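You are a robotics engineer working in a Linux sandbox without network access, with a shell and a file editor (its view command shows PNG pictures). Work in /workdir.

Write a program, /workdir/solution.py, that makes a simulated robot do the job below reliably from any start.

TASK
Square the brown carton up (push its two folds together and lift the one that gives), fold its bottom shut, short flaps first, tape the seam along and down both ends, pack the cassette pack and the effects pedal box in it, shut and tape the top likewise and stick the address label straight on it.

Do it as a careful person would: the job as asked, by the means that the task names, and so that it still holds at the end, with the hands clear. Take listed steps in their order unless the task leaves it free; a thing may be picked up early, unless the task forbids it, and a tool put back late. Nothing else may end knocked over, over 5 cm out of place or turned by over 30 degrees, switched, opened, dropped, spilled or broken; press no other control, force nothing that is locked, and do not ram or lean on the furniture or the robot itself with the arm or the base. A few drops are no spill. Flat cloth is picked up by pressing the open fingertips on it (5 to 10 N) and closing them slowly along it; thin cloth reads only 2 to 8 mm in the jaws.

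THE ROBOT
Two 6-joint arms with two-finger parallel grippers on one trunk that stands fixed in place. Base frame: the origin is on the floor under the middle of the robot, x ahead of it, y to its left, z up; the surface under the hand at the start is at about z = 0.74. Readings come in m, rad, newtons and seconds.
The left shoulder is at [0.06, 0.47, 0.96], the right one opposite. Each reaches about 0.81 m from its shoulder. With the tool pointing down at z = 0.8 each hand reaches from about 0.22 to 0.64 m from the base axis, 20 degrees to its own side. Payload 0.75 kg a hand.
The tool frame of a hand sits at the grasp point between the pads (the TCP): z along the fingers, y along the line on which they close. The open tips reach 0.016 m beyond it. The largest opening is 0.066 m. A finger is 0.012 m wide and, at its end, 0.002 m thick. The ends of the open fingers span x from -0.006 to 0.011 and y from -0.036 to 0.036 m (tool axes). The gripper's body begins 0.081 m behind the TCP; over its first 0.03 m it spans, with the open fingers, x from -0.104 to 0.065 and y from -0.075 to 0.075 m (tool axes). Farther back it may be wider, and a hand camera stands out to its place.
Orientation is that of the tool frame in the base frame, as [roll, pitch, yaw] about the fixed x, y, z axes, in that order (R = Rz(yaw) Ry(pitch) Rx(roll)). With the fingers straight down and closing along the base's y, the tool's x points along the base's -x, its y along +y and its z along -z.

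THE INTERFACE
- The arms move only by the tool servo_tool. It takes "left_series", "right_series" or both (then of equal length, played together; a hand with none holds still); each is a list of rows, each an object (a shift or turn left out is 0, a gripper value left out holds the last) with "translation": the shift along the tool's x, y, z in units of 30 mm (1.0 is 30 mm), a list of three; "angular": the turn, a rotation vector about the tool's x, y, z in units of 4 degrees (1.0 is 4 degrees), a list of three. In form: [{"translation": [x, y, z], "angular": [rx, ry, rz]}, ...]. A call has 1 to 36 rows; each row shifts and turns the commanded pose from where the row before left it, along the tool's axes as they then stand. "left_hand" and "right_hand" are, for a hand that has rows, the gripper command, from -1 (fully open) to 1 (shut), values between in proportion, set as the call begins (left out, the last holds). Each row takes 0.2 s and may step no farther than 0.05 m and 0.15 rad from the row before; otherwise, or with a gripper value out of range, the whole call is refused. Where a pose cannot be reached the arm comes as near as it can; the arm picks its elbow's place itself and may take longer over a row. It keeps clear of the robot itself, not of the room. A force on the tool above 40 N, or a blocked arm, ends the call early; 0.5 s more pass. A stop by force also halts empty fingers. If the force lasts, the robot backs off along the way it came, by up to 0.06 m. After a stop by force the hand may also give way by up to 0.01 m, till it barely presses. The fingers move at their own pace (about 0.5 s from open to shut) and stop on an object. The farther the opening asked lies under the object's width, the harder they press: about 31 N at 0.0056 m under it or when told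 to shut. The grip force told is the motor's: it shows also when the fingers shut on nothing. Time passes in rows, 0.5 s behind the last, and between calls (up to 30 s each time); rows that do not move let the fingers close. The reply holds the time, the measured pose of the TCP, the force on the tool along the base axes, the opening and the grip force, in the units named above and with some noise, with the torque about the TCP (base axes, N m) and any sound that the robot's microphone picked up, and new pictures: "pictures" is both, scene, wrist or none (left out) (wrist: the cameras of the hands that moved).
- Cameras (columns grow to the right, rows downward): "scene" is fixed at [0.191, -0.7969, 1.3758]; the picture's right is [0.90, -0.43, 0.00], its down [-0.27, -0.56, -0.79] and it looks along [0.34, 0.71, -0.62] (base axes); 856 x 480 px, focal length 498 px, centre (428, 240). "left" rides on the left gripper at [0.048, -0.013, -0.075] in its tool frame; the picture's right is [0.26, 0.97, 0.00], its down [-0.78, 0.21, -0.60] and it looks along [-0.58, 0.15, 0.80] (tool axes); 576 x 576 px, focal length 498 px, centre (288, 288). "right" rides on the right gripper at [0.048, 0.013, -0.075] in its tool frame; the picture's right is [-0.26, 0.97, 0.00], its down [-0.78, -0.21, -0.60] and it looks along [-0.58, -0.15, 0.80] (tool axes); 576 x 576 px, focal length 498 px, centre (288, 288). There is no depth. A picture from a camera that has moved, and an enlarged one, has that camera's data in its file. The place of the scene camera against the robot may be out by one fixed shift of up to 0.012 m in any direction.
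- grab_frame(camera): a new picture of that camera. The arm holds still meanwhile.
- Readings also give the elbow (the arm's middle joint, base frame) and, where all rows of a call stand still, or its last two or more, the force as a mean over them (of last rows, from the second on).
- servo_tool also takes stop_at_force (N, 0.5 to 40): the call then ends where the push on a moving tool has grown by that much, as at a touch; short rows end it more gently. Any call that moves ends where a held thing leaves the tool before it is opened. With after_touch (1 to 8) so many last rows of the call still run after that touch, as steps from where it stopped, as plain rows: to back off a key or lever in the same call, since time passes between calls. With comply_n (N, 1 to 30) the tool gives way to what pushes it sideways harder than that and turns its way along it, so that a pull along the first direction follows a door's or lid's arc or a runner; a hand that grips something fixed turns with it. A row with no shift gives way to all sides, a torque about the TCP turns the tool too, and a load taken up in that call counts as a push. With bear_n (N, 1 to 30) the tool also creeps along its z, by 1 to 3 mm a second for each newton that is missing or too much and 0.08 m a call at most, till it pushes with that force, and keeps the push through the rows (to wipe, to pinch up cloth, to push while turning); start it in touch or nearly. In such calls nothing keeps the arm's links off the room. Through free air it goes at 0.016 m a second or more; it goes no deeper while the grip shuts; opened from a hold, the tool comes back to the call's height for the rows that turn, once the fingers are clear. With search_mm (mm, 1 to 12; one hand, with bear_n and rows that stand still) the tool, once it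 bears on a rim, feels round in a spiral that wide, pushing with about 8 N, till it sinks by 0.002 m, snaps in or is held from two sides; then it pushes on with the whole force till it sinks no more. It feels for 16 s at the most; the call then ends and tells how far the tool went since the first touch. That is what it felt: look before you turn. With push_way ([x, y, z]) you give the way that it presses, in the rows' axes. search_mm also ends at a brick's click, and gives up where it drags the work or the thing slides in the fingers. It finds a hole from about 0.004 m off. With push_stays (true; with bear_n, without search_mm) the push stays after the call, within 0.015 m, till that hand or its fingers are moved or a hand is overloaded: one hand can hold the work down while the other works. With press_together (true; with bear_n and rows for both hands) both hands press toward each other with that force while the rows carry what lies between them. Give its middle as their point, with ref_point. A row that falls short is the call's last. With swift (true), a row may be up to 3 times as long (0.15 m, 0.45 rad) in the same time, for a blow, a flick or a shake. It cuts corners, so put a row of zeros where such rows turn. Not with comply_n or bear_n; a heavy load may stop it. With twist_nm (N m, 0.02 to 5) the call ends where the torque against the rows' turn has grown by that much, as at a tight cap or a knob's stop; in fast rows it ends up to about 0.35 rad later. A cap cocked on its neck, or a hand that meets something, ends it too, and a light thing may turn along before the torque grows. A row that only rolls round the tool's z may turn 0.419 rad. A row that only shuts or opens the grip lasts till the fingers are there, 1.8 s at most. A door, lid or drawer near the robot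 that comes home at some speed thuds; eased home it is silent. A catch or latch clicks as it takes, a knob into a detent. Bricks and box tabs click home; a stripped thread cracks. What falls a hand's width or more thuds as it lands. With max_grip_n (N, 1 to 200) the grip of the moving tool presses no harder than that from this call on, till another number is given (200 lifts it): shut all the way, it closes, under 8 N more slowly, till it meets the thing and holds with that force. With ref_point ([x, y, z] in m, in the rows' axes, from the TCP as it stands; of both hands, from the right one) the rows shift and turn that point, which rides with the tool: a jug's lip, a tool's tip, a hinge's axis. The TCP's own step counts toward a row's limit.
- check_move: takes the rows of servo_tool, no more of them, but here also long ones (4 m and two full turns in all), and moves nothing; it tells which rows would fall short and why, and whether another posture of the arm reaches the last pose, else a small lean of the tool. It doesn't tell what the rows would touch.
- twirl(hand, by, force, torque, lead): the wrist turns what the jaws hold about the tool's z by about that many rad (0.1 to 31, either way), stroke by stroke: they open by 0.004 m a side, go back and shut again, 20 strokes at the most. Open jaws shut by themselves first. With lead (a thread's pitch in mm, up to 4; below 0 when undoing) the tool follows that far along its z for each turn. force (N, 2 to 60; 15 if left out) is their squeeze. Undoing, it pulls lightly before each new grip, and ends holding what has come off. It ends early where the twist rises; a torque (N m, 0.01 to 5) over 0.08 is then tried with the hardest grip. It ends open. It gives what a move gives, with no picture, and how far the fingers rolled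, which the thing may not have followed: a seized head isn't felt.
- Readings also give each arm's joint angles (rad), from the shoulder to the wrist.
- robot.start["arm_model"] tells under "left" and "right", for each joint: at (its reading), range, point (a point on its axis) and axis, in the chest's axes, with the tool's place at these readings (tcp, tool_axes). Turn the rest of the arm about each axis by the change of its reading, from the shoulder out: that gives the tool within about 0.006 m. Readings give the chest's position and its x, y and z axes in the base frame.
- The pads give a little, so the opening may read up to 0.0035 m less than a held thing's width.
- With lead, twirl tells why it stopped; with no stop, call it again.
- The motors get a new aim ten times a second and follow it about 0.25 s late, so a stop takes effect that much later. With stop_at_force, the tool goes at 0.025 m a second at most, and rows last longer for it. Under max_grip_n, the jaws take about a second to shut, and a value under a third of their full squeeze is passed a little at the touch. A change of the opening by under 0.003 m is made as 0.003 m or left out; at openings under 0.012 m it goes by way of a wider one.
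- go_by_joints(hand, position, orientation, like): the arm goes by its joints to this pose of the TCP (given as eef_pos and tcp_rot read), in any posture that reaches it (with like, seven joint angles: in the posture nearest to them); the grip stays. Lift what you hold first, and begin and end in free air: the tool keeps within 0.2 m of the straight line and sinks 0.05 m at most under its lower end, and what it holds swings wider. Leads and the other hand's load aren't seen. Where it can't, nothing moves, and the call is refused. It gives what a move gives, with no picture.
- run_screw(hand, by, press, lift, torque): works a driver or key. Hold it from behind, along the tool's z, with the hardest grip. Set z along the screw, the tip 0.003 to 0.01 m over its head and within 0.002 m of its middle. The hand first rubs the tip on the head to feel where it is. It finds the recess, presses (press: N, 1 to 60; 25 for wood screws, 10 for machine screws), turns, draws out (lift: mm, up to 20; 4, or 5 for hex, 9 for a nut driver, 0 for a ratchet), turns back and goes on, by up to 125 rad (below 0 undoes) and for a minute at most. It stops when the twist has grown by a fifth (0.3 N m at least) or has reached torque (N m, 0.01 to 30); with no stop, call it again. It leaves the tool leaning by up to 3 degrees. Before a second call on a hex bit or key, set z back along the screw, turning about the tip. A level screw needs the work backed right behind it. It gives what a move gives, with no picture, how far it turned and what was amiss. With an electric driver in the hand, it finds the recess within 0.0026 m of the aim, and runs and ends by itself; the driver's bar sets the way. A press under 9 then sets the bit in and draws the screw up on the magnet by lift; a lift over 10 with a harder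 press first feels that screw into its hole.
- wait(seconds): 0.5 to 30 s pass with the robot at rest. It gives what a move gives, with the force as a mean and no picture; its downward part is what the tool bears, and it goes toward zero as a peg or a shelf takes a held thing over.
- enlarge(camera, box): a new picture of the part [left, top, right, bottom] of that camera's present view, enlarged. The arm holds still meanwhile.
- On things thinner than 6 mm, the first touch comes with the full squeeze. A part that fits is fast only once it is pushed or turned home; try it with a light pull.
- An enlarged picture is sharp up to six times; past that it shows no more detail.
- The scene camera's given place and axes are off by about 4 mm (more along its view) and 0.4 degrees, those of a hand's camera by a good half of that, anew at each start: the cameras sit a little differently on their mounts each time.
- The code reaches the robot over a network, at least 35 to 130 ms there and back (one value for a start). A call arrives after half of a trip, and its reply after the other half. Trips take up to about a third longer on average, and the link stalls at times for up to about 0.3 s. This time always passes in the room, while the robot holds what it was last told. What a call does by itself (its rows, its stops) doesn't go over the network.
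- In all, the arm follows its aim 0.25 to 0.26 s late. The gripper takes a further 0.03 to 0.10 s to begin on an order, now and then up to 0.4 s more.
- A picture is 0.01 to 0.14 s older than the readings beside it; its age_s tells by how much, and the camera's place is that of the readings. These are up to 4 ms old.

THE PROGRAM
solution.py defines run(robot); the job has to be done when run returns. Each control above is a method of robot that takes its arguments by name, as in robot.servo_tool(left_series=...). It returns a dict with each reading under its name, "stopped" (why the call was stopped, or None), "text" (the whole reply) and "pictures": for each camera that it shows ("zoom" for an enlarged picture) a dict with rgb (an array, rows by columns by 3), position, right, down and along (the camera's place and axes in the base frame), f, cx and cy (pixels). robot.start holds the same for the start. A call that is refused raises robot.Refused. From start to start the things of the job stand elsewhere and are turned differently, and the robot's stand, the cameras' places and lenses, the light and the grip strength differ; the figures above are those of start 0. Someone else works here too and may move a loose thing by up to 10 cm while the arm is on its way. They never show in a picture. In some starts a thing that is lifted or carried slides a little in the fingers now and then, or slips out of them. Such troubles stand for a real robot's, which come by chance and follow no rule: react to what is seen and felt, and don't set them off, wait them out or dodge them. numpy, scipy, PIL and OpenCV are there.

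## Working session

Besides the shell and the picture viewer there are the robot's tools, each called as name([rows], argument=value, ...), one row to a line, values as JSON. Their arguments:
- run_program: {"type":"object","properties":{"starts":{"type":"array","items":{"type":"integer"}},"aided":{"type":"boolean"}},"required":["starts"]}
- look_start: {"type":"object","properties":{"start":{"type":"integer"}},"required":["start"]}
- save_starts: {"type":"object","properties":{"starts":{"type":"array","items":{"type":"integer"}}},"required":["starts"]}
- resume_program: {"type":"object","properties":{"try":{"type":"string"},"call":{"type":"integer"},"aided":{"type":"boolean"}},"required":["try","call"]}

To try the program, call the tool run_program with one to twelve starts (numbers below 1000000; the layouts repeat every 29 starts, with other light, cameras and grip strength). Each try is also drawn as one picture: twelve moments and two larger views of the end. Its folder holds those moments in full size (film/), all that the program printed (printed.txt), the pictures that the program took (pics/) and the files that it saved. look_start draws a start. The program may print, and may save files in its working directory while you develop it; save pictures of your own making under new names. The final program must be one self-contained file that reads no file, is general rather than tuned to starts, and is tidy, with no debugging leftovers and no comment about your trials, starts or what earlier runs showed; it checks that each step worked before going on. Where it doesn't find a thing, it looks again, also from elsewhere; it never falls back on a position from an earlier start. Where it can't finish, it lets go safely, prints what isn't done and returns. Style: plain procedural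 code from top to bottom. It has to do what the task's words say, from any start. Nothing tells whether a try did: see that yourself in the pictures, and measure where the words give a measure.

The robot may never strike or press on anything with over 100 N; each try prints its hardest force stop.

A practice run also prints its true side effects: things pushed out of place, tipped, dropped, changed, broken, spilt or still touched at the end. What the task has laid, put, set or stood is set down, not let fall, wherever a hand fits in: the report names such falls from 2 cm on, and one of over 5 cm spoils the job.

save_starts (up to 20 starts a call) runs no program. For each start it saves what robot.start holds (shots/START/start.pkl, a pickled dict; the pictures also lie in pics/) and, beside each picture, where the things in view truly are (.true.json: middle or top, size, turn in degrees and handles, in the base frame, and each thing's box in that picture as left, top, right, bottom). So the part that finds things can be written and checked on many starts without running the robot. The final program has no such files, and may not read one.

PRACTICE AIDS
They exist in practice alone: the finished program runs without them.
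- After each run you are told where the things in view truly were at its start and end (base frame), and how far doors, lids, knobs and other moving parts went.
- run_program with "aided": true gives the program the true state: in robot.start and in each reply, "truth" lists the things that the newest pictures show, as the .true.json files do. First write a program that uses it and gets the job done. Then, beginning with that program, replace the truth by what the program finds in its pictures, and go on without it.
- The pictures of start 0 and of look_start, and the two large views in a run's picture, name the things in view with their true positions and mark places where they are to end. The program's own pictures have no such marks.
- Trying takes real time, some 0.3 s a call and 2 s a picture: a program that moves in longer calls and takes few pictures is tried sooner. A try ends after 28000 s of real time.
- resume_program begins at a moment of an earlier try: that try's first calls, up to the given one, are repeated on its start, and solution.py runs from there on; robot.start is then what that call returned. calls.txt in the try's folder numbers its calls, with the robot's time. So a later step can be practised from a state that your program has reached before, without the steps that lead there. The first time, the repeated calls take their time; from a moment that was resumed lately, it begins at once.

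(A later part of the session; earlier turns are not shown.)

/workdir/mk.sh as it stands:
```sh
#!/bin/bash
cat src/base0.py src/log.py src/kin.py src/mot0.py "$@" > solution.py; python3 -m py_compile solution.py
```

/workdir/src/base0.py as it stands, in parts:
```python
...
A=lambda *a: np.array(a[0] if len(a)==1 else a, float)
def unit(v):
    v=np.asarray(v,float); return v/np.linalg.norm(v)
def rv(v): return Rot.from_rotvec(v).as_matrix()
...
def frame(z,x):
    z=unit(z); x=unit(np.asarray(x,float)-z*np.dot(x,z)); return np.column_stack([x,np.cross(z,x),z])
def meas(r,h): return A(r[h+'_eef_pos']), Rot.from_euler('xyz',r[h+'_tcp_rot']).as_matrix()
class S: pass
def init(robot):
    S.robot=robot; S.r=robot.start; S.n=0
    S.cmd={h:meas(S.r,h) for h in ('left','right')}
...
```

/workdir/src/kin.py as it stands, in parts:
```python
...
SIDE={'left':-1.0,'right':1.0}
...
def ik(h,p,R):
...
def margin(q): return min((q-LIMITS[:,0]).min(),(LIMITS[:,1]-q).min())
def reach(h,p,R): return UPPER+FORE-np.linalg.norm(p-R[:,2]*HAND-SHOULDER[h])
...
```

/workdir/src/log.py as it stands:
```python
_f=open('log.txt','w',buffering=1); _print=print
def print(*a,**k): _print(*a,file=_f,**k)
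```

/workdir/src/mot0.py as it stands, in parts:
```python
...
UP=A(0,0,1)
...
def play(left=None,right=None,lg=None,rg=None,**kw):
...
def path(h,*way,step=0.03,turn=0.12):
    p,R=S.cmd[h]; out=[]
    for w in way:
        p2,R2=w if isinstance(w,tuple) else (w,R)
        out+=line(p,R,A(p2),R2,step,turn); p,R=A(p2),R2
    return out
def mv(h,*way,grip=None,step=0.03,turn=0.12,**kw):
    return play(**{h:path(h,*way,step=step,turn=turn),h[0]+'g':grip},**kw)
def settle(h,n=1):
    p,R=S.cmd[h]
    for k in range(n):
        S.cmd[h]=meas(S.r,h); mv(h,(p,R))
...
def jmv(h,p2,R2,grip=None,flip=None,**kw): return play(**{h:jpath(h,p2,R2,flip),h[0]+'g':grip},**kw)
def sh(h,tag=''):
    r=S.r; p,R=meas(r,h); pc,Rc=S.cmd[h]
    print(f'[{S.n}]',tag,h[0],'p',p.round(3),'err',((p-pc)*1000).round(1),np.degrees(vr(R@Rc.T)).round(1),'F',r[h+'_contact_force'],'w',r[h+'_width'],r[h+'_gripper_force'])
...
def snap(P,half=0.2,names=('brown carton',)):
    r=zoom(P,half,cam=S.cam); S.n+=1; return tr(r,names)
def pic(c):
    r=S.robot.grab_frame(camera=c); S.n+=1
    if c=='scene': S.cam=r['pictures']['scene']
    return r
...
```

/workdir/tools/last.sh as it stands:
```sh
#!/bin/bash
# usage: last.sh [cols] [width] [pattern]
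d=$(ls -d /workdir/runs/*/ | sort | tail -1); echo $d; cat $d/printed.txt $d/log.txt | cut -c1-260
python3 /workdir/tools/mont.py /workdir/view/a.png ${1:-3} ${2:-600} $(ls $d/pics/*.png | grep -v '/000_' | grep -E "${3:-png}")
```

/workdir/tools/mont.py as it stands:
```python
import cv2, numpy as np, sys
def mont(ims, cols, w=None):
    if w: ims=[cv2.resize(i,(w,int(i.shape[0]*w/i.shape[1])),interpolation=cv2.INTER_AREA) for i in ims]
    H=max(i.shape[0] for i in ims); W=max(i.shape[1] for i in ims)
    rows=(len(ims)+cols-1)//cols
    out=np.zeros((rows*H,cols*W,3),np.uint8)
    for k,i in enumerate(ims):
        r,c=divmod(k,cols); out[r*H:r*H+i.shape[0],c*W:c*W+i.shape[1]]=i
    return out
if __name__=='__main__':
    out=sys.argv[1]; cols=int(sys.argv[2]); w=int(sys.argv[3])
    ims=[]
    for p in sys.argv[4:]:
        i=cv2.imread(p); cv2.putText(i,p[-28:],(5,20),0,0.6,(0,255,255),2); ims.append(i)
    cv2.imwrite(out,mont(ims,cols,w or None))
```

View /workdir/view/a.png

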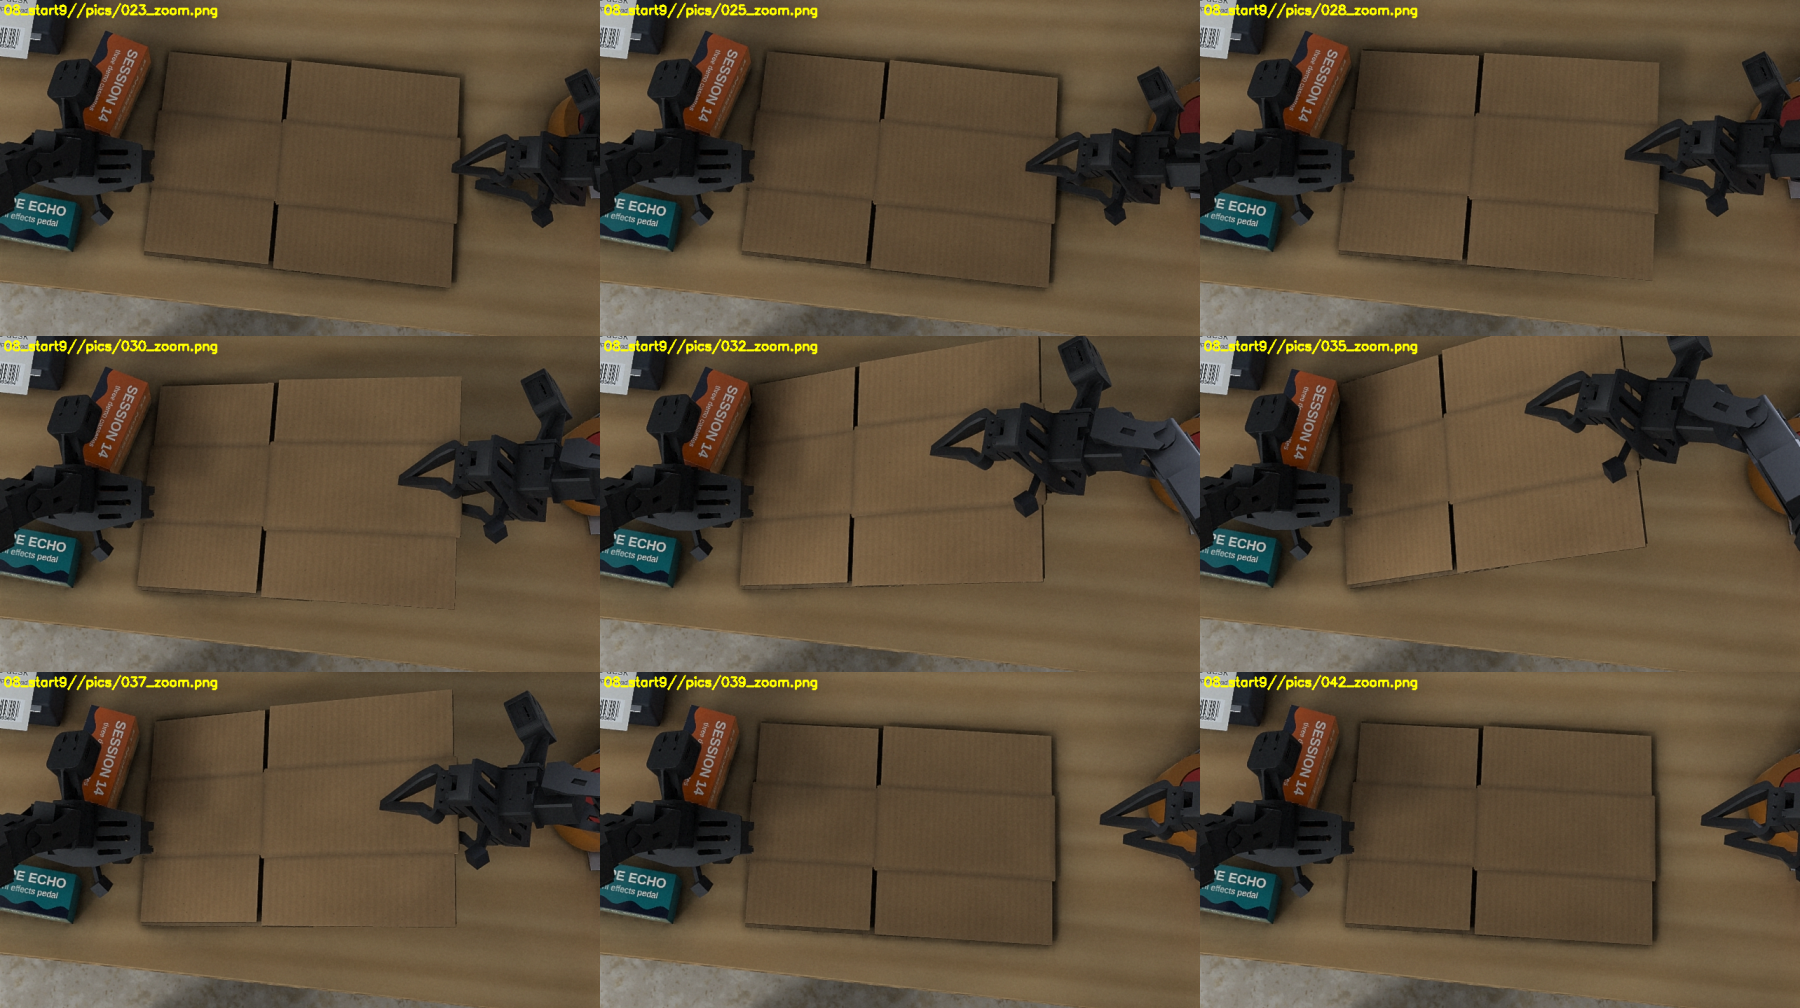

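```bash
cd /workdir; sed -n 17,23p runs/008_start9/calls.txt; cat > exp/e3.py <<'E'
def run(robot):
    init(robot); pic('scene')
    c=A(0.49,-0.055,0.74); a=np.radians(-90); u=A(np.cos(a),np.sin(a),0); v=A(-u[1],u[0],0)
    for d in [(0.015,0.008),(0.012,0.004),(0.012,0.004),(0.012,0.004),(0.012,0.004),(0.012,0.004),(0.01,0.01),(0.01,0.01)]:
        mv('right',S.cmd['right'][0]-u*d[0]+UP*d[1],step=0.006); sh('right'); sh('left'); snap(c+u*0.07)
E
./mk.sh exp/e3.py
```

```text
17 17.6 s servo_tool
18 18.3 s servo_tool
19 19.1 s servo_tool
20 19.2 s enlarge
21 20.8 s servo_tool
22 20.9 s enlarge
23 22.3 s servo_tool
```

resume_program(try="008_start9", call=21, aided=true)

```text
start 9: the program ran to its end; ended at 31 s after 17 calls; force stops 0; side effects: post carton is still touched; post carton right is still touched; post carton left is still touched; picture: runs/009_start9/film.png
truly, at the start (base frame, m): brown carton middle [0.49, -0.055, 0.742], turned -90.0 degrees; cassette pack middle [0.548, 0.108, 0.775], turned 164.0 degrees; brown carton inside top [0.445, -0.055, 0.818], turned -90.0 degrees; effects pedal box middle [0.387, 0.18, 0.764], turned -94.0 degrees; address label middle [0.62, 0.24, 0.815], turned -90.0 degrees; brown carton back bottom flap middle [0.401, -0.205, 0.751], turned to 0.0 degrees (shut 90.0, open 0.0); brown carton front bottom flap middle [0.401, -0.055, 0.742], turned to 0.0 degrees (shut 90.0, open 0.0); brown carton back wall middle [0.49, -0.205, 0.751], turned to 178.0 degrees (shut 90.0, open 0.0); brown carton left bottom flap middle [0.405, -0.025, 0.748], turned to 0.0 degrees (shut 90.0, open 0.0); brown carton left wall middle [0.49, -0.025, 0.748], turned to 2.0 degrees (shut 90.0,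 open 0.0); brown carton back top flap middle [0.579, -0.205, 0.751], turned to 0.0 degrees (shut 90.0, open 0.0); brown carton front top flap middle [0.579, -0.055, 0.742], turned to 0.0 degrees (shut 90.0, open 0.0); brown carton left top flap middle [0.575, -0.025, 0.748], turned to 0.0 degrees (shut 90.0, open 0.0); label feeder middle [0.646, 0.24, 0.777], turned -90.0 degrees; red tape gun middle [0.529, -0.486, 0.769], turned 10.0 degrees
truly, at the end (base frame, m): brown carton middle [0.499, -0.037, 0.764], turned -89.0 degrees; cassette pack middle [0.548, 0.108, 0.775], turned 164.0 degrees; brown carton inside top [0.454, -0.022, 0.839], turned -89.0 degrees; effects pedal box middle [0.387, 0.18, 0.764], turned -94.0 degrees; address label middle [0.62, 0.24, 0.815], turned -90.0 degrees; brown carton back wall middle [0.503, -0.182, 0.804], turned to 178.0 degrees (shut 90.0, open 0.0); brown carton left wall middle [0.499, -0.006, 0.764], turned to 2.0 degrees (shut 90.0, open 0.0); brown carton back bottom flap middle [0.414, -0.184, 0.804], turned to 0.0 degrees (shut 90.0, open 0.0); brown carton left bottom flap middle [0.414, -0.009, 0.764], turned to 0.0 degrees (shut 90.0, open 0.0); brown carton back top flap middle [0.592, -0.18, 0.804], turned to 0.0 degrees (shut 90.0, open 0.0); brown carton front bottom flap middle [0.411, -0.039, 0.764], turned to -0.0 degrees (shut 90.0, open 0.0); brown carton left top flap middle [0.584, -0.004, 0.764], turned to 0.0 degrees (shut 90.0, open 0.0); brown carton front top flap middle [0.588, -0.035, 0.764], turned to -0.0 degrees (shut 90.0, open 0.0); label feeder middle [0.646, 0.24, 0.777], turned -90.0 degrees; red tape gun middle [0.529, -0.486, 0.769], turned 10.0 degrees; carton leaflet middle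 [0.884, -0.13, 0.873], turned -90.0 degrees
truly, parts that move: brown carton back bottom flap turns from 90 (shut) to 0 (open) degrees: 0 at the start, 0 to 0 on the way, 0 at the end; brown carton front bottom flap turns from 90 (shut) to 0 (open) degrees: 0 at the start, 0 to 0 on the way, -0 at the end; brown carton back wall turns from 90 (shut) to 0 (open) degrees: 178 at the start, 178 to 178 on the way, 178 at the end; brown carton left bottom flap turns from 90 (shut) to 0 (open) degrees: 0 at the start, 0 to 0 on the way, 0 at the end; brown carton left wall turns from 90 (shut) to 0 (open) degrees: 2 at the start, 2 to 2 on the way, 2 at the end; brown carton back top flap turns from 90 (shut) to 0 (open) degrees: 0 at the start, 0 to 0 on the way, 0 at the end; brown carton front top flap turns from 90 (shut) to 0 (open) degrees: 0 at the start, 0 to 0 on the way, -0 at the end; brown carton left top flap turns from 90 (shut) to 0 (open) degrees: 0 at the start, 0 to 0 on the way, 0 at the end
```

```bash
cd /workdir; tools/last.sh 4 450 zoom
```

```text
/workdir/runs/009_start9/
[2]  r p [ 0.486 -0.278  0.776] err [-1.2 -2.  -7.8] [-0.3  0.8 -0.2] F [0.0, -0.8, -3.3] w 0.066 0.0
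[2]  l p [0.466 0.069 0.758] err [0.4 0.5 0. ] [0. 0. 0.] F [-1.0, 1.1, 2.8] w 0.0 25.5
   T: brown carton [0.49, -0.048, 0.744] yaw -90.0 tilt 1 | bb=0 bt=0 bw=178 fb=0 ft=0 lb=0 lt=0 lw=2 rt=-0 rw=2 
[4]  r p [ 0.485 -0.267  0.778] err [-2.5 -2.7 -9.9] [-0.5  1.2 -0.3] F [-1.1, -0.4, -3.1] w 0.066 0.0
[4]  l p [0.466 0.07  0.758] err [0.6 1.  0. ] [ 0.1 -0.1  0.1] F [-1.6, 1.7, 1.9] w 0.0 25.8
   T: brown carton [0.491, -0.047, 0.746] yaw -90.0 tilt 2 | bb=0 bt=0 bw=178 fb=-0 ft=-0 lb=0 lt=0 lw=2 rt=-0 rw=2 
[6]  r p [ 0.485 -0.254  0.781] err [ -2.3  -2.4 -11.2] [-0.5  1.2 -0.1] F [-0.1, -0.7, -4.2] w 0.066 0.0
[6]  l p [0.466 0.07  0.758] err [0.8 1.1 0. ] [ 0.1 -0.1 -0. ] F [-1.8, 1.9, 0.3] w 0.0 25.8
   T: brown carton [0.492, -0.047, 0.75] yaw -90.0 tilt 4 | bb=0 bt=0 bw=178 fb=-0 ft=-0 lb=0 lt=0 lw=2 rt=-0 rw=2 
[8]  r p [ 0.484 -0.242  0.784] err [ -3.3  -2.3 -12. ] [-0.5  1.2 -0.1] F [-0.3, -0.9, -4.1] w 0.066 0.1
[8]  l p [0.466 0.07  0.758] err [0.9 1.2 0. ] [ 0.1 -0.1 -0. ] F [-1.6, 1.0, 1.5] w 0.0 25.9
   T: brown carton [0.492, -0.046, 0.753] yaw -90.0 tilt 6 | bb=0 bt=0 bw=178 fb=-0 ft=-0 lb=0 lt=0 lw=2 rt=-0 rw=2 
[10]  r p [ 0.485 -0.23   0.788] err [ -1.9  -2.4 -11.3] [-0.6  1.2 -0.1] F [0.0, -1.1, -3.7] w 0.066 0.1
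[10]  l p [0.466 0.07  0.758] err [0.9 1.1 0. ] [ 0.1 -0.1 -0. ] F [0.8, 1.5, 0.4] w 0.0 25.9
   T: brown carton [0.493, -0.046, 0.756] yaw -89.0 tilt 8 | bb=0 bt=0 bw=178 fb=-0 ft=-0 lb=0 lt=0 lw=2 rt=-0 rw=2 
[12]  r p [ 0.488 -0.226  0.791] err [  0.2 -10.1 -12.9] [-1.   0.8 -0.5] F [-1.0, -7.3, -2.8] w 0.066 0.2
[12]  l p [0.468 0.071 0.758] err [2.  2.2 0. ] [ 0.1 -0.1  0.1] F [-0.6, 4.9, 2.9] w 0.0 25.8
   T: brown carton [0.494, -0.044, 0.757] yaw -89.0 tilt 9 | bb=0 bt=0 bw=178 fb=-0 ft=-0 lb=0 lt=0 lw=2 rt=-0 rw=2 
[14]  r p [ 0.493 -0.222  0.801] err [  6.  -16.1 -12.8] [-1.1  0.4 -1.2] F [-0.3, -12.3, -1.7] w 0.066 0.1
[14]  l p [0.47  0.073 0.758] err [4.  4.7 0.3] [ 0.2 -0.2  0.3] F [-2.0, 7.9, 5.2] w 0.0 25.5
   T: brown carton [0.497, -0.041, 0.76] yaw -89.0 tilt 10 | bb=0 bt=0 bw=178 fb=-0 ft=-0 lb=0 lt=0 lw=2 rt=-0 rw=2 
[16]  r p [ 0.497 -0.218  0.812] err [  9.6 -21.6 -12.3] [-1.3  0.  -1.5] F [0.0, -16.0, -1.1] w 0.066 0.2
[16]  l p [0.472 0.076 0.758] err [ 6.4  7.1 -0.1] [ 0.3 -0.2  0.5] F [-2.1, 10.2, 5.0] w 0.0 25.4
   T: brown carton [0.499, -0.037, 0.764] yaw -89.0 tilt 12 | bb=0 bt=0 bw=178 fb=-0 ft=-0 lb=0 lt=0 lw=2 rt=-0 rw=2 
```

```bash
cd /workdir; cat >> src/mot0.py <<'E'
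def touch(h,d=-UP,far=0.04,step=0.004,lag=0.0025,coarse=0):
    # creep along d till the hand stops following
    if coarse: mv(h,S.cmd[h][0]+d*coarse,step=0.008)
    moving=bool(coarse)
    for k in range(int(far/step)):
        p0=meas(S.r,h)[0]; mv(h,S.cmd[h][0]+d*step); g=(meas(S.r,h)[0]-p0)@d
        if g>step-lag+0.001: moving=True
        elif moving and g<step-lag: return True
    return False
E
cat > exp/e3.py <<'E'
def run(robot):
    init(robot); pic('scene')
    c=A(0.49,-0.055,0.74); a=np.radians(-90); u=A(np.cos(a),np.sin(a),0); v=A(-u[1],u[0],0)
    Rr=frame(-UP,-v); p=c+u*0.275+UP*0.016-v*0.02
    mv('right',S.cmd['right'][0]+UP*0.04,(p+UP*0.04,Rr),grip=1); settle('right')
    touch('right',coarse=0.035); sh('right')
    mv('right',S.cmd['right'][0]+UP*0.006)
    for d in [(0.035,0.0),(0.015,0.0),(0.015,0.0),(0.015,0.0),(0.0,0.015),(0.005,0.01),(0.01,0.01),(0.01,0.01)]:
        mv('right',S.cmd['right'][0]-u*d[0]+UP*d[1],step=0.006); sh('right'); sh('left'); snap(c+u*0.07)
E
./mk.sh exp/e3.py
```

```text
(no output)
```

resume_program(try="007_start9", call=7, aided=true)

```text
start 9: the program ran to its end; ended at 30 s after 25 calls; force stops 0; side effects: post carton is still touched; post carton back is still touched; post carton left is still touched; picture: runs/010_start9/film.png
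truly, at the start (base frame, m): brown carton middle [0.49, -0.055, 0.742], turned -90.0 degrees; cassette pack middle [0.548, 0.108, 0.775], turned 164.0 degrees; brown carton inside top [0.445, -0.055, 0.818], turned -90.0 degrees; effects pedal box middle [0.387, 0.18, 0.764], turned -94.0 degrees; address label middle [0.62, 0.24, 0.815], turned -90.0 degrees; brown carton back bottom flap middle [0.401, -0.205, 0.751], turned to 0.0 degrees (shut 90.0, open 0.0); brown carton front bottom flap middle [0.401, -0.055, 0.742], turned to 0.0 degrees (shut 90.0, open 0.0); brown carton back wall middle [0.49, -0.205, 0.751], turned to 178.0 degrees (shut 90.0, open 0.0); brown carton left bottom flap middle [0.405, -0.025, 0.748], turned to 0.0 degrees (shut 90.0, open 0.0); brown carton left wall middle [0.49, -0.025, 0.748], turned to 2.0 degrees (shut 90.0, open 0.0); brown carton back top flap middle [0.579, -0.205, 0.751], turned to 0.0 degrees (shut 90.0, open 0.0); brown carton front top flap middle [0.579, -0.055, 0.742], turned to 0.0 degrees (shut 90.0, open 0.0); brown carton left top flap middle [0.575, -0.025, 0.748], turned to 0.0 degrees (shut 90.0, open 0.0); label feeder middle [0.646, 0.24, 0.777], turned -90.0 degrees; red tape gun middle [0.529, -0.486, 0.769], turned 10.0 degrees
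truly, at the end (base frame, m): brown carton middle [0.506, -0.03, 0.747], turned -90.0 degrees; cassette pack middle [0.551, 0.111, 0.775], turned 167.0 degrees; brown carton inside top [0.462, -0.026, 0.824], turned -90.0 degrees; effects pedal box middle [0.387, 0.18, 0.764], turned -94.0 degrees; address label middle [0.62, 0.24, 0.815], turned -90.0 degrees; brown carton left wall middle [0.506, 0.001, 0.752], turned to 2.0 degrees (shut 90.0, open 0.0); brown carton left bottom flap middle [0.422, 0.001, 0.753], turned to 0.0 degrees (shut 90.0, open 0.0); brown carton back wall middle [0.505, -0.179, 0.764], turned to 178.0 degrees (shut 90.0, open 0.0); brown carton front bottom flap middle [0.417, -0.029, 0.747], turned to 0.0 degrees (shut 90.0, open 0.0); brown carton back bottom flap middle [0.416, -0.178, 0.764], turned to 0.0 degrees (shut 90.0, open 0.0); brown carton left top flap middle [0.591, 0.0, 0.752], turned to -0.1 degrees (shut 90.0, open 0.0); brown carton back top flap middle [0.594, -0.18, 0.763], turned to 0.0 degrees (shut 90.0, open 0.0); brown carton front top flap middle [0.595, -0.03, 0.747], turned to 0.3 degrees (shut 90.0, open 0.0); red tape gun middle [0.529, -0.486, 0.769], turned 10.0 degrees; label feeder middle [0.646, 0.24, 0.777], turned -90.0 degrees; carton leaflet middle [0.884, -0.13, 0.873], turned -90.0 degrees
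truly, parts that move: brown carton back bottom flap turns from 90 (shut) to 0 (open) degrees: 0 at the start, 0 to 0 on the way, 0 at the end; brown carton front bottom flap turns from 90 (shut) to 0 (open) degrees: 0 at the start, 0 to 0 on the way, 0 at the end; brown carton back wall turns from 90 (shut) to 0 (open) degrees: 178 at the start, 178 to 178 on the way, 178 at the end; brown carton left bottom flap turns from 90 (shut) to 0 (open) degrees: 0 at the start, 0 to 0 on the way, 0 at the end; brown carton left wall turns from 90 (shut) to 0 (open) degrees: 2 at the start, 2 to 2 on the way, 2 at the end; brown carton back top flap turns from 90 (shut) to 0 (open) degrees: 0 at the start, 0 to 0 on the way, 0 at the end; brown carton front top flap turns from 90 (shut) to 0 (open) degrees: 0 at the start, 0 to 0.3 on the way, 0.3 at the end; brown carton left top flap turns from 90 (shut) to 0 (open) degrees: 0 at the start, -0.1 to 0 on the way, -0.1 at the end
```

```bash
cd /workdir; tools/last.sh 4 450 zoom
```

```text
/workdir/runs/010_start9/
[8]  r p [ 0.475 -0.329  0.756] err [ 4.7  0.8 10.6] [-0.1 -1.   0.2] F [-4.7, -2.1, 12.1] w 0.0 25.7
[10]  r p [ 0.475 -0.308  0.756] err [  4.8 -12.5   4.5] [-0.9 -0.5 -0.1] F [-6.8, -10.0, 6.3] w 0.0 25.7
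[10]  l p [0.467 0.071 0.758] err [1.3 1.9 0.2] [0.1 0.  0.2] F [-1.8, 4.1, 4.1] w 0.0 25.1
   T: brown carton [0.493, -0.046, 0.742] yaw -90.0 tilt 0 | bb=0 bt=0 bw=178 fb=0 ft=0 lb=0 lt=0 lw=2 rt=-0 rw=2 
[12]  r p [ 0.478 -0.302  0.756] err [  7.9 -22.3   4.6] [-1.6 -0.5 -0.4] F [-6.8, -18.0, 7.9] w 0.0 25.6
[12]  l p [0.472 0.076 0.758] err [6.1 7.1 0.1] [ 0.3 -0.2  0.6] F [-0.8, 8.9, 4.4] w 0.0 25.5
   T: brown carton [0.497, -0.041, 0.742] yaw -91.0 tilt 0 | bb=0 bt=0 bw=178 fb=0 ft=0 lb=0 lt=0 lw=2 rt=-0 rw=2 
[14]  r p [ 0.481 -0.298  0.755] err [ 10.9 -33.    4.3] [-2.3 -0.4 -0.7] F [-9.8, -26.6, 12.1] w 0.0 25.9
[14]  l p [0.475 0.08  0.758] err [ 9.2 10.8 -0.1] [ 0.4 -0.2  0.9] F [-0.7, 12.4, 6.2] w 0.0 26.5
   T: brown carton [0.5, -0.037, 0.742] yaw -91.0 tilt 0 | bb=0 bt=0 bw=178 fb=0 ft=0 lb=0 lt=0 lw=2 rt=-0 rw=2 
[16]  r p [ 0.485 -0.294  0.755] err [ 15.2 -43.5   4.4] [-2.5 -0.4 -1.7] F [-9.3, -30.5, 13.0] w 0.0 25.2
[16]  l p [0.479 0.084 0.758] err [13.1 15.2  0. ] [ 0.6 -0.3  1.3] F [-2.3, 17.2, 9.1] w 0.0 26.4
   T: brown carton [0.504, -0.032, 0.742] yaw -90.0 tilt 0 | bb=0 bt=0 bw=178 fb=0 ft=0 lb=0 lt=-0 lw=2 rt=-0 rw=2 
[18]  r p [ 0.482 -0.293  0.756] err [ 11.7 -43.4 -10. ] [-3.1  0.7 -1.8] F [-0.9, -24.5, -0.8] w 0.0 25.2
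[18]  l p [0.479 0.084 0.758] err [13.1 15.4  0. ] [ 0.6 -0.3  1.4] F [-1.2, 17.1, 8.1] w 0.0 26.6
   T: brown carton [0.503, -0.032, 0.742] yaw -91.0 tilt 0 | bb=0 bt=0 bw=178 fb=0 ft=0 lb=0 lt=-0 lw=2 rt=0 rw=2 
[20]  r p [ 0.48  -0.293  0.759] err [  9.7 -48.2 -17.4] [-3.7  1.8 -2. ] F [-0.5, -25.2, -3.0] w 0.0 25.8
[20]  l p [0.479 0.085 0.758] err [13.3 16.   0. ] [ 0.6 -0.3  1.4] F [-1.0, 16.7, 7.9] w 0.0 26.0
   T: brown carton [0.503, -0.032, 0.743] yaw -91.0 tilt 0 | bb=0 bt=0 bw=178 fb=0 ft=0 lb=0 lt=-0 lw=2 rt=0 rw=2 
[22]  r p [ 0.484 -0.292  0.766] err [ 13.6 -57.1 -20.4] [-4.1  1.9 -3. ] F [0.7, -27.7, -3.4] w 0.0 25.5
[22]  l p [0.48  0.086 0.758] err [14.1 17.   0.3] [ 0.6 -0.3  1.4] F [-0.7, 17.7, 7.9] w 0.0 26.0
   T: brown carton [0.505, -0.031, 0.745] yaw -91.0 tilt 1 | bb=0 bt=0 bw=178 fb=0 ft=0 lb=0 lt=-0 lw=2 rt=0 rw=2 
[24]  r p [ 0.488 -0.291  0.774] err [ 17.7 -65.8 -22.3] [-4.3  2.  -3.9] F [1.4, -29.4, -2.9] w 0.0 25.1
[24]  l p [0.48  0.086 0.758] err [14.5 17.5  0.3] [ 0.6 -0.3  1.5] F [-1.4, 18.8, 7.7] w 0.0 26.5
   T: brown carton [0.506, -0.03, 0.747] yaw -90.0 tilt 3 | bb=0 bt=0 bw=178 fb=0 ft=0 lb=0 lt=-0 lw=2 rt=0 rw=2 
```

```bash
cd /workdir; cat >> src/mot0.py <<'E'
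def cam_in_tool(h):
    s=SIDE[h]
    Ct=np.column_stack([[-0.26*s,0.97,0],[-0.78,-0.21*s,-0.6],[-0.58,-0.15*s,0.8]]); U,_,V=np.linalg.svd(Ct)
    return A(0.048,0.013*s,-0.075),U@V
def lookpose(h,pos,look,zmin=0.77):
    best=None; pc,Ct=cam_in_tool(h)
    for roll in np.radians(np.arange(0,360,10)):
        al=unit(look-pos); x=unit(np.cross(al,[0.3,1,0.1])); x=rv(al*roll)@x
        R=np.column_stack([x,np.cross(al,x),al])@Ct.T; p=pos-R@pc
        pts=p+A([[0,0.036,0.016],[0,-0.036,0.016],[0.065,0,-0.075],[-0.104,0,-0.1],[0.025,0.075,-0.08],[0.025,-0.075,-0.08],[-0.025,0.075,-0.08],[-0.025,-0.075,-0.08],[0.03,0.03,-0.2],[-0.03,-0.03,-0.2]])@R.T
        for q in ik(h,p,R)[:1]:
            if pts[:,2].min()>zmin and margin(q)>0.1:
                sc=min(margin(q),reach(h,p,R)*10)-0.1*abs(q[5])-0.1*abs(q[3])
                if best is None or sc>best[0]: best=(sc,p,R)
    return best and best[1:]
E
cat > exp/e4.py <<'E'
def run(robot):
    init(robot); S.cam=robot.start['pictures']['scene']
    c=A(0.49,-0.055,0.745); a=np.radians(-90); u=A(np.cos(a),np.sin(a),0); v=A(-u[1],u[0],0)
    mv('left',A(0.3,0.4,1.05))
    for look,off in ((c+u*0.255-v*0.09,u*0.07-v*0.15+UP*0.08),(c+u*0.08-v*0.125,-v*0.15+UP*0.07+u*0.05),(c-u*0.105-v*0.09,-u*0.0-v*0.17+UP*0.08)):
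        w=lookpose('right',look+off,look,0.76); print(w)
        if w is None: continue
        jmv('right',w[0]+UP*0.1,w[1]); mv('right',w); settle('right'); sh('right')
        r=pic('right'); robot.enlarge(camera='right',box=[150,150,426,426]); mv('right',w[0]+UP*0.1)
E
./mk.sh exp/e4.py
```

```text
(no output)
```

run_program(starts=[9])

```text
start 9: the program ran to its end; ended at 17 s after 13 calls; force stops 0; side effects: none; picture: runs/011_start9/film.png
truly, at the start (base frame, m): brown carton middle [0.49, -0.055, 0.742], turned -90.0 degrees; cassette pack middle [0.548, 0.108, 0.775], turned 164.0 degrees; brown carton inside top [0.445, -0.055, 0.818], turned -90.0 degrees; effects pedal box middle [0.387, 0.18, 0.764], turned -94.0 degrees; address label middle [0.62, 0.24, 0.815], turned -90.0 degrees; brown carton back bottom flap middle [0.401, -0.205, 0.751], turned to 0.0 degrees (shut 90.0, open 0.0); brown carton front bottom flap middle [0.401, -0.055, 0.742], turned to 0.0 degrees (shut 90.0, open 0.0); brown carton back wall middle [0.49, -0.205, 0.751], turned to 178.0 degrees (shut 90.0, open 0.0); brown carton left bottom flap middle [0.405, -0.025, 0.748], turned to 0.0 degrees (shut 90.0, open 0.0); brown carton left wall middle [0.49, -0.025, 0.748], turned to 2.0 degrees (shut 90.0, open 0.0); brown carton back top flap middle [0.579, -0.205, 0.751], turned to 0.0 degrees (shut 90.0, open 0.0); brown carton front top flap middle [0.579, -0.055, 0.742], turned to 0.0 degrees (shut 90.0, open 0.0); brown carton left top flap middle [0.575, -0.025, 0.748], turned to 0.0 degrees (shut 90.0, open 0.0); label feeder middle [0.646, 0.24, 0.777], turned -90.0 degrees; red tape gun middle [0.529, -0.486, 0.769], turned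 10.0 degrees
truly, at the end (base frame, m): brown carton middle [0.49, -0.055, 0.742], turned -90.0 degrees; cassette pack middle [0.548, 0.108, 0.775], turned 164.0 degrees; brown carton inside top [0.445, -0.055, 0.818], turned -90.0 degrees; effects pedal box middle [0.387, 0.18, 0.764], turned -94.0 degrees; address label middle [0.62, 0.24, 0.815], turned -90.0 degrees; brown carton left bottom flap middle [0.405, -0.025, 0.748], turned to 0.0 degrees (shut 90.0, open 0.0); brown carton front bottom flap middle [0.401, -0.055, 0.742], turned to 0.0 degrees (shut 90.0, open 0.0); brown carton left wall middle [0.49, -0.025, 0.748], turned to 2.0 degrees (shut 90.0, open 0.0); brown carton back bottom flap middle [0.401, -0.205, 0.751], turned to 0.0 degrees (shut 90.0, open 0.0); brown carton left top flap middle [0.575, -0.025, 0.748], turned to 0.0 degrees (shut 90.0, open 0.0); brown carton front top flap middle [0.579, -0.055, 0.742], turned to 0.0 degrees (shut 90.0, open 0.0); brown carton back wall middle [0.49, -0.205, 0.751], turned to 178.0 degrees (shut 90.0, open 0.0); brown carton back top flap middle [0.579, -0.205, 0.751], turned to 0.0 degrees (shut 90.0, open 0.0); label feeder middle [0.646, 0.24, 0.777], turned -90.0 degrees
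truly, parts that move: brown carton back bottom flap turns from 90 (shut) to 0 (open) degrees: 0 at the start, 0 to 0 on the way, 0 at the end; brown carton front bottom flap turns from 90 (shut) to 0 (open) degrees: 0 at the start, 0 to 0 on the way, 0 at the end; brown carton back wall turns from 90 (shut) to 0 (open) degrees: 178 at the start, 178 to 178 on the way, 178 at the end; brown carton left bottom flap turns from 90 (shut) to 0 (open) degrees: 0 at the start, 0 to 0 on the way, 0 at the end; brown carton left wall turns from 90 (shut) to 0 (open) degrees: 2 at the start, 2 to 2 on the way, 2 at the end; brown carton back top flap turns from 90 (shut) to 0 (open) degrees: 0 at the start, 0 to 0 on the way, 0 at the end; brown carton front top flap turns from 90 (shut) to 0 (open) degrees: 0 at the start, 0 to 0 on the way, 0 at the end; brown carton left top flap turns from 90 (shut) to 0 (open) degrees: 0 at the start, 0 to 0 on the way, 0 at the end
```

```bash
cd /workdir; tools/last.sh 3 576 | tail -3
```

```text
       [ 0.0555,  0.9728,  0.2247],
       [-0.4904,  0.2226, -0.8426]]))
[9]  r p [0.31 0.05 0.78] err [ 0.8 -1.5 -3. ] [-0.2  0.1 -0.1] F [-0.9, -1.3, 2.4] w 0.066 0.0
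```

View /workdir/view/a.png

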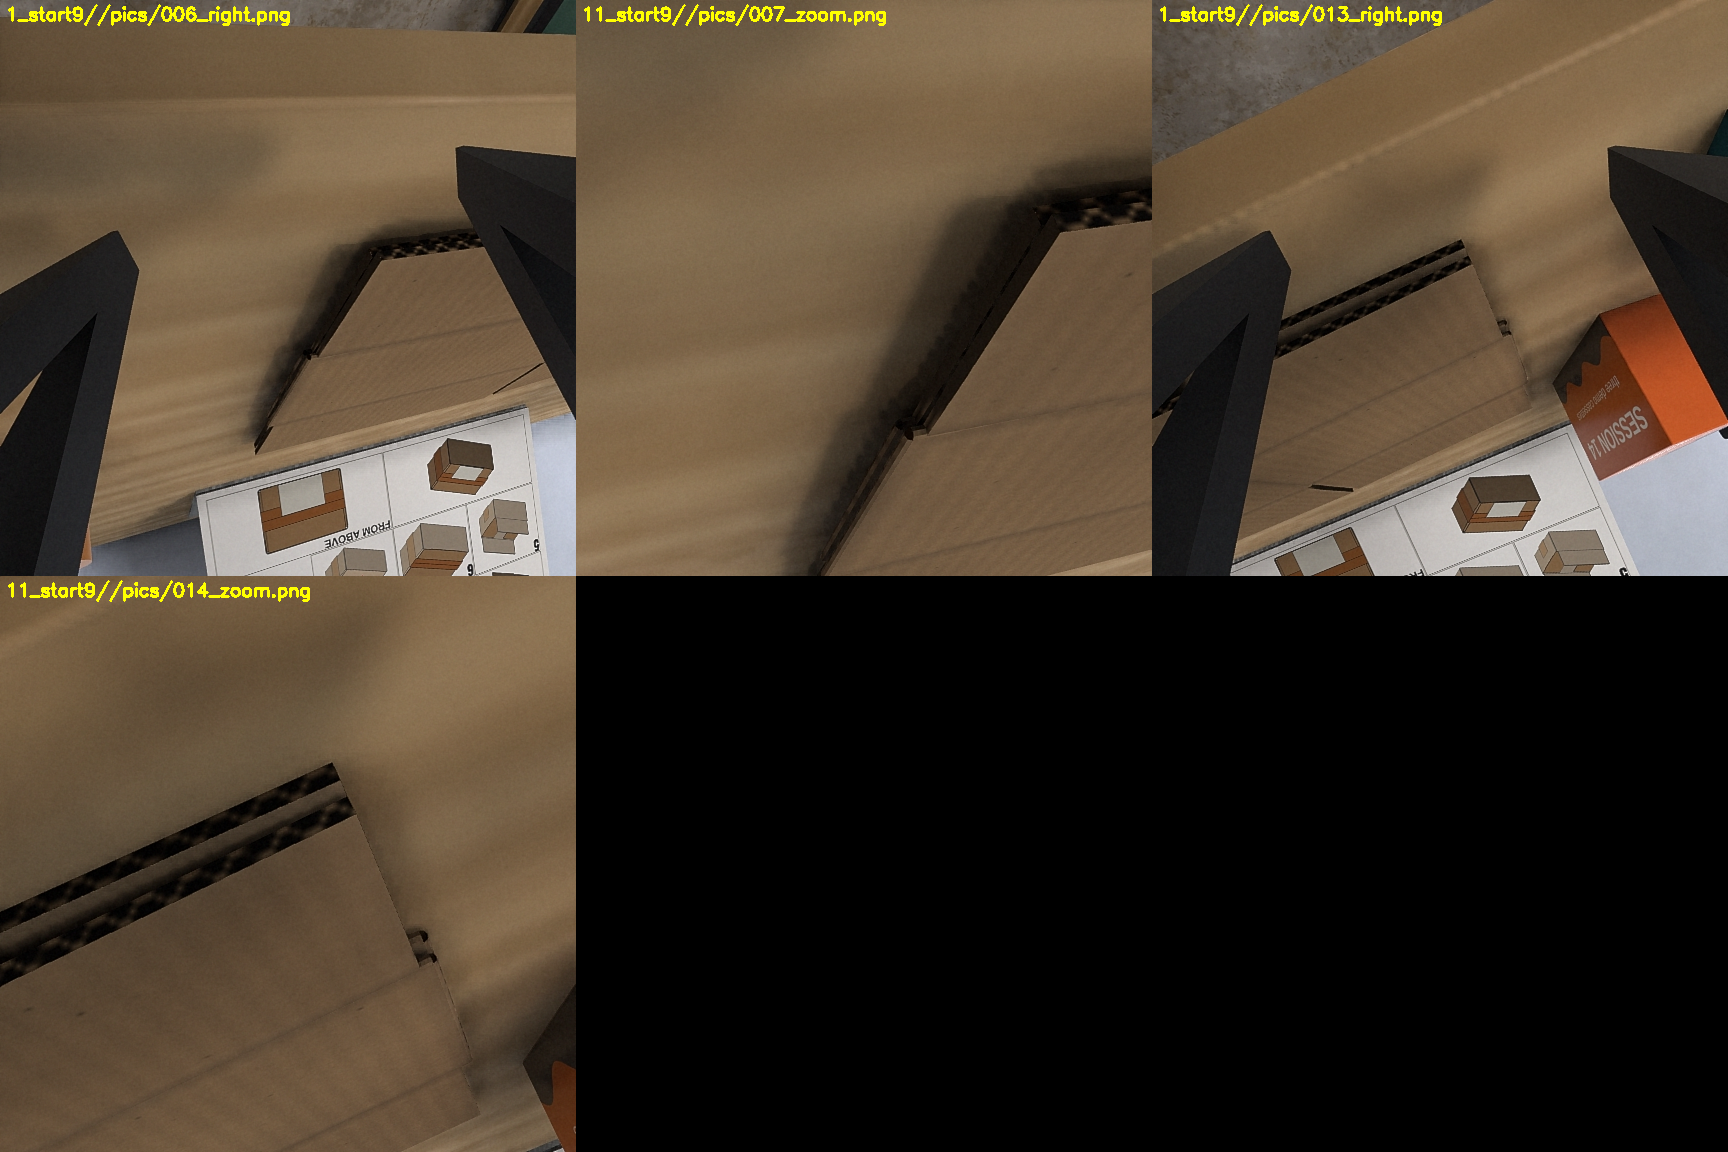

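```bash
cd /workdir; cat > exp/e3.py <<'E'
def run(robot):
    init(robot); pic('scene')
    a=np.radians(-90); u=A(np.cos(a),np.sin(a),0); v=A(-u[1],u[0],0); c=A(0.49,-0.055,0.74)
    t=np.radians(45); Rr=frame(-u*np.cos(t)-UP*np.sin(t),-v); p=c+u*0.28-v*0.02-Rr[:,2]*0.016
    mv('right',S.cmd['right'][0]+UP*0.02,(p+UP*0.04,Rr),grip=1); settle('right')
    touch('right',coarse=0.035); sh('right'); z0=meas(S.r,'right')[0][2]
    L0=S.cmd['left'][0].copy()
    for hgt in (0.004,0.006,0.008):
        p[2]=z0+hgt
        mv('right',p+UP*0.02); mv('right',p); settle('right',2); sh('right','at')
        P0=S.cmd['right'][0].copy()
        for d in (0.04,0.07,0.085):
            play(right=path('right',P0-u*d+v*0.0,step=0.006),left=path('left',L0+u*(d-0.04)*0.4,step=0.006)); sh('right'); sh('left'); T=snap(c+u*0.07)
            if T['brown carton left wall']['now']>5: return
        play(right=path('right',P0-u*0.02,P0),left=path('left',L0))
E
./mk.sh exp/e3.py
```

```text
(no output)
```

resume_program(try="007_start9", call=7, aided=true)

```text
start 9: the program ran to its end; ended at 49 s after 43 calls; force stops 0; side effects: post carton is still touched; picture: runs/012_start9/film.png
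truly, at the start (base frame, m): brown carton middle [0.49, -0.055, 0.742], turned -90.0 degrees; cassette pack middle [0.548, 0.108, 0.775], turned 164.0 degrees; brown carton inside top [0.445, -0.055, 0.818], turned -90.0 degrees; effects pedal box middle [0.387, 0.18, 0.764], turned -94.0 degrees; address label middle [0.62, 0.24, 0.815], turned -90.0 degrees; brown carton back bottom flap middle [0.401, -0.205, 0.751], turned to 0.0 degrees (shut 90.0, open 0.0); brown carton front bottom flap middle [0.401, -0.055, 0.742], turned to 0.0 degrees (shut 90.0, open 0.0); brown carton back wall middle [0.49, -0.205, 0.751], turned to 178.0 degrees (shut 90.0, open 0.0); brown carton left bottom flap middle [0.405, -0.025, 0.748], turned to 0.0 degrees (shut 90.0, open 0.0); brown carton left wall middle [0.49, -0.025, 0.748], turned to 2.0 degrees (shut 90.0, open 0.0); brown carton back top flap middle [0.579, -0.205, 0.751], turned to 0.0 degrees (shut 90.0, open 0.0); brown carton front top flap middle [0.579, -0.055, 0.742], turned to 0.0 degrees (shut 90.0, open 0.0); brown carton left top flap middle [0.575, -0.025, 0.748], turned to 0.0 degrees (shut 90.0, open 0.0); label feeder middle [0.646, 0.24, 0.777], turned -90.0 degrees; red tape gun middle [0.529, -0.486, 0.769], turned 10.0 degrees
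truly, at the end (base frame, m): brown carton middle [0.502, -0.044, 0.742], turned -89.0 degrees; cassette pack middle [0.55, 0.108, 0.775], turned 165.0 degrees; brown carton inside top [0.458, -0.045, 0.819], turned -89.0 degrees; effects pedal box middle [0.387, 0.18, 0.764], turned -94.0 degrees; address label middle [0.62, 0.24, 0.815], turned -90.0 degrees; brown carton left wall middle [0.502, -0.014, 0.748], turned to 2.0 degrees (shut 90.0, open 0.0); brown carton left bottom flap middle [0.417, -0.016, 0.748], turned to 0.0 degrees (shut 90.0, open 0.0); brown carton front bottom flap middle [0.413, -0.046, 0.742], turned to 0.0 degrees (shut 90.0, open 0.0); brown carton right wall middle [0.506, -0.225, 0.744], turned to 2.0 degrees (shut 90.0, open 0.0); brown carton right bottom flap middle [0.421, -0.226, 0.744], turned to -0.0 degrees (shut 90.0, open 0.0); brown carton left top flap middle [0.587, -0.013, 0.748], turned to 0.0 degrees (shut 90.0, open 0.0); red tape gun middle [0.529, -0.486, 0.769], turned 10.0 degrees; brown carton back wall middle [0.505, -0.194, 0.751], turned to 178.0 degrees (shut 90.0, open 0.0); brown carton front top flap middle [0.591, -0.043, 0.742], turned to 0.1 degrees (shut 90.0, open 0.0); brown carton back bottom flap middle [0.416, -0.196, 0.751], turned to 0.0 degrees (shut 90.0, open 0.0); brown carton back top flap middle [0.594, -0.193, 0.751], turned to 0.0 degrees (shut 90.0, open 0.0)
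truly, parts that move: brown carton back bottom flap turns from 90 (shut) to 0 (open) degrees: 0 at the start, 0 to 0 on the way, 0 at the end; brown carton front bottom flap turns from 90 (shut) to 0 (open) degrees: 0 at the start, 0 to 0 on the way, 0 at the end; brown carton back wall turns from 90 (shut) to 0 (open) degrees: 178 at the start, 178 to 178 on the way, 178 at the end; brown carton left bottom flap turns from 90 (shut) to 0 (open) degrees: 0 at the start, 0 to 0 on the way, 0 at the end; brown carton left wall turns from 90 (shut) to 0 (open) degrees: 2 at the start, 2 to 2 on the way, 2 at the end; brown carton back top flap turns from 90 (shut) to 0 (open) degrees: 0 at the start, 0 to 0 on the way, 0 at the end; brown carton front top flap turns from 90 (shut) to 0 (open) degrees: 0 at the start, 0 to 0.1 on the way, 0.1 at the end; brown carton left top flap turns from 90 (shut) to 0 (open) degrees: 0 at the start, 0 to 0 on the way, 0 at the end
```

```bash
cd /workdir; tools/last.sh 4 450 zoom
```

```text
/workdir/runs/012_start9/
[10]  r p [ 0.473 -0.347  0.751] err [ 2.7 -0.7 18.4] [ 0.  -1.6  0.3] F [-11.4, -2.8, 13.1] w 0.0 25.6
[14] at r p [ 0.471 -0.346  0.754] err [ 0.9  0.1 -0.6] [ 0.  -0.1 -0.3] F [-4.1, 0.3, 2.4] w 0.0 26.0
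[15]  r p [ 0.472 -0.309  0.754] err [ 1.9 -3.1 -1.1] [-0.1 -0.2  0.1] F [-5.1, -2.1, 2.5] w 0.0 25.4
[15]  l p [0.466 0.069 0.758] err [0.  0.1 0. ] [ 0.  -0.   0.1] F [-1.1, 0.4, 0.5] w 0.0 25.9
   T: brown carton [0.492, -0.049, 0.742] yaw -91.0 tilt 0 | bb=0 bt=0 bw=178 fb=0 ft=0 lb=0 lt=0 lw=2 rt=-0 rw=2 
[17]  r p [ 0.482 -0.305  0.752] err [ 12.3 -28.8  -2.4] [-1.4 -0.9 -2. ] F [-5.2, -20.6, 5.4] w 0.0 25.3
[17]  l p [0.474 0.072 0.758] err [ 8.4 15.2  0.1] [ 0.8 -0.2  0.9] F [-8.3, 20.5, 9.2] w 0.0 26.0
   T: brown carton [0.502, -0.045, 0.742] yaw -91.0 tilt 0 | bb=0 bt=0 bw=178 fb=0 ft=0 lb=0 lt=0 lw=2 rt=-0 rw=2 
[19]  r p [ 0.49  -0.304  0.752] err [ 19.7 -43.1  -2.6] [-1.6 -1.  -3.9] F [-5.3, -26.7, 6.3] w 0.0 24.8
[19]  l p [0.478 0.072 0.758] err [12.1 21.8  0. ] [ 1.1 -0.4  1.2] F [-10.1, 25.9, 9.0] w 0.0 26.1
   T: brown carton [0.506, -0.044, 0.742] yaw -90.0 tilt 0 | bb=0 bt=0 bw=178 fb=0 ft=0 lb=0 lt=0 lw=2 rt=-0 rw=2 
[25] at r p [ 0.471 -0.346  0.756] err [ 0.7  0.6 -1.2] [ 0.2 -0.1 -0.3] F [0.6, 1.6, 0.6] w 0.0 25.8
[26]  r p [ 0.469 -0.309  0.755] err [-0.9 -3.  -1.5] [ 0.3  0.1 -0. ] F [-1.0, -0.2, 2.7] w 0.0 25.5
[26]  l p [0.47  0.069 0.758] err [4.3 0.5 0.2] [-0.1 -0.1  0.7] F [4.7, -0.8, 0.9] w 0.0 26.5
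   T: brown carton [0.498, -0.047, 0.742] yaw -91.0 tilt 0 | bb=0 bt=0 bw=178 fb=0 ft=0 lb=0 lt=0 lw=2 rt=-0 rw=2 
[28]  r p [ 0.474 -0.304  0.752] err [  4.5 -27.6  -4.7] [-1.1 -0.1 -2. ] F [-4.3, -20.8, 4.2] w 0.0 25.6
[28]  l p [0.476 0.073 0.758] err [10.  16.2  0. ] [ 0.8 -0.2  1. ] F [-6.8, 20.4, 5.4] w 0.0 26.4
   T: brown carton [0.504, -0.043, 0.742] yaw -91.0 tilt 0 | bb=0 bt=0 bw=178 fb=0 ft=0 lb=0 lt=0 lw=2 rt=-0 rw=2 
[30]  r p [ 0.48  -0.304  0.752] err [  9.6 -42.2  -5. ] [-1.3 -0.2 -3.7] F [-5.1, -26.2, 7.4] w 0.0 25.5
[30]  l p [0.479 0.073 0.758] err [13.4 22.7 -0.2] [ 1.1 -0.4  1.3] F [-10.0, 27.4, 8.9] w 0.0 25.9
   T: brown carton [0.508, -0.043, 0.742] yaw -90.0 tilt 0 | bb=0 bt=0 bw=178 fb=0 ft=0 lb=0 lt=0 lw=2 rt=-0 rw=2 
[36] at r p [ 0.47  -0.347  0.758] err [ 0.3 -1.  -0.5] [ 0.2  0.1 -0.3] F [-5.0, -0.1, 1.6] w 0.0 26.1
[37]  r p [ 0.471 -0.311  0.757] err [ 0.9 -4.6 -1.5] [-0.3 -0.2  0.1] F [0.3, 0.4, 1.0] w 0.0 26.1
[37]  l p [0.471 0.069 0.758] err [5.1 0.4 0.2] [-0.2 -0.1  0.7] F [4.1, -2.0, 2.0] w 0.0 26.0
   T: brown carton [0.5, -0.047, 0.742] yaw -90.0 tilt 0 | bb=0 bt=0 bw=178 fb=0 ft=0 lb=0 lt=0 lw=2 rt=-0 rw=2 
[39]  r p [ 0.478 -0.306  0.755] err [  7.7 -29.3  -3.9] [-1.4 -0.7 -2.1] F [-4.5, -20.1, 6.4] w 0.0 25.7
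[39]  l p [0.475 0.072 0.758] err [ 9.6 15.6  0. ] [ 0.8 -0.3  1. ] F [-7.4, 20.5, 5.5] w 0.0 26.1
   T: brown carton [0.505, -0.044, 0.742] yaw -90.0 tilt 0 | bb=0 bt=0 bw=178 fb=0 ft=0 lb=0 lt=0 lw=2 rt=-0 rw=2 
[41]  r p [ 0.484 -0.305  0.755] err [ 14.1 -43.5  -3.7] [-1.7 -1.3 -3.5] F [-4.8, -24.8, 2.9] w 0.0 25.8
[41]  l p [0.478 0.073 0.758] err [12.5 22.   0.1] [ 1.1 -0.3  1.3] F [-9.9, 27.5, 8.2] w 0.0 26.4
   T: brown carton [0.509, -0.043, 0.742] yaw -90.0 tilt 0 | bb=0 bt=0 bw=178 fb=0 ft=0 lb=0 lt=0 lw=2 rt=-0 rw=2 
```

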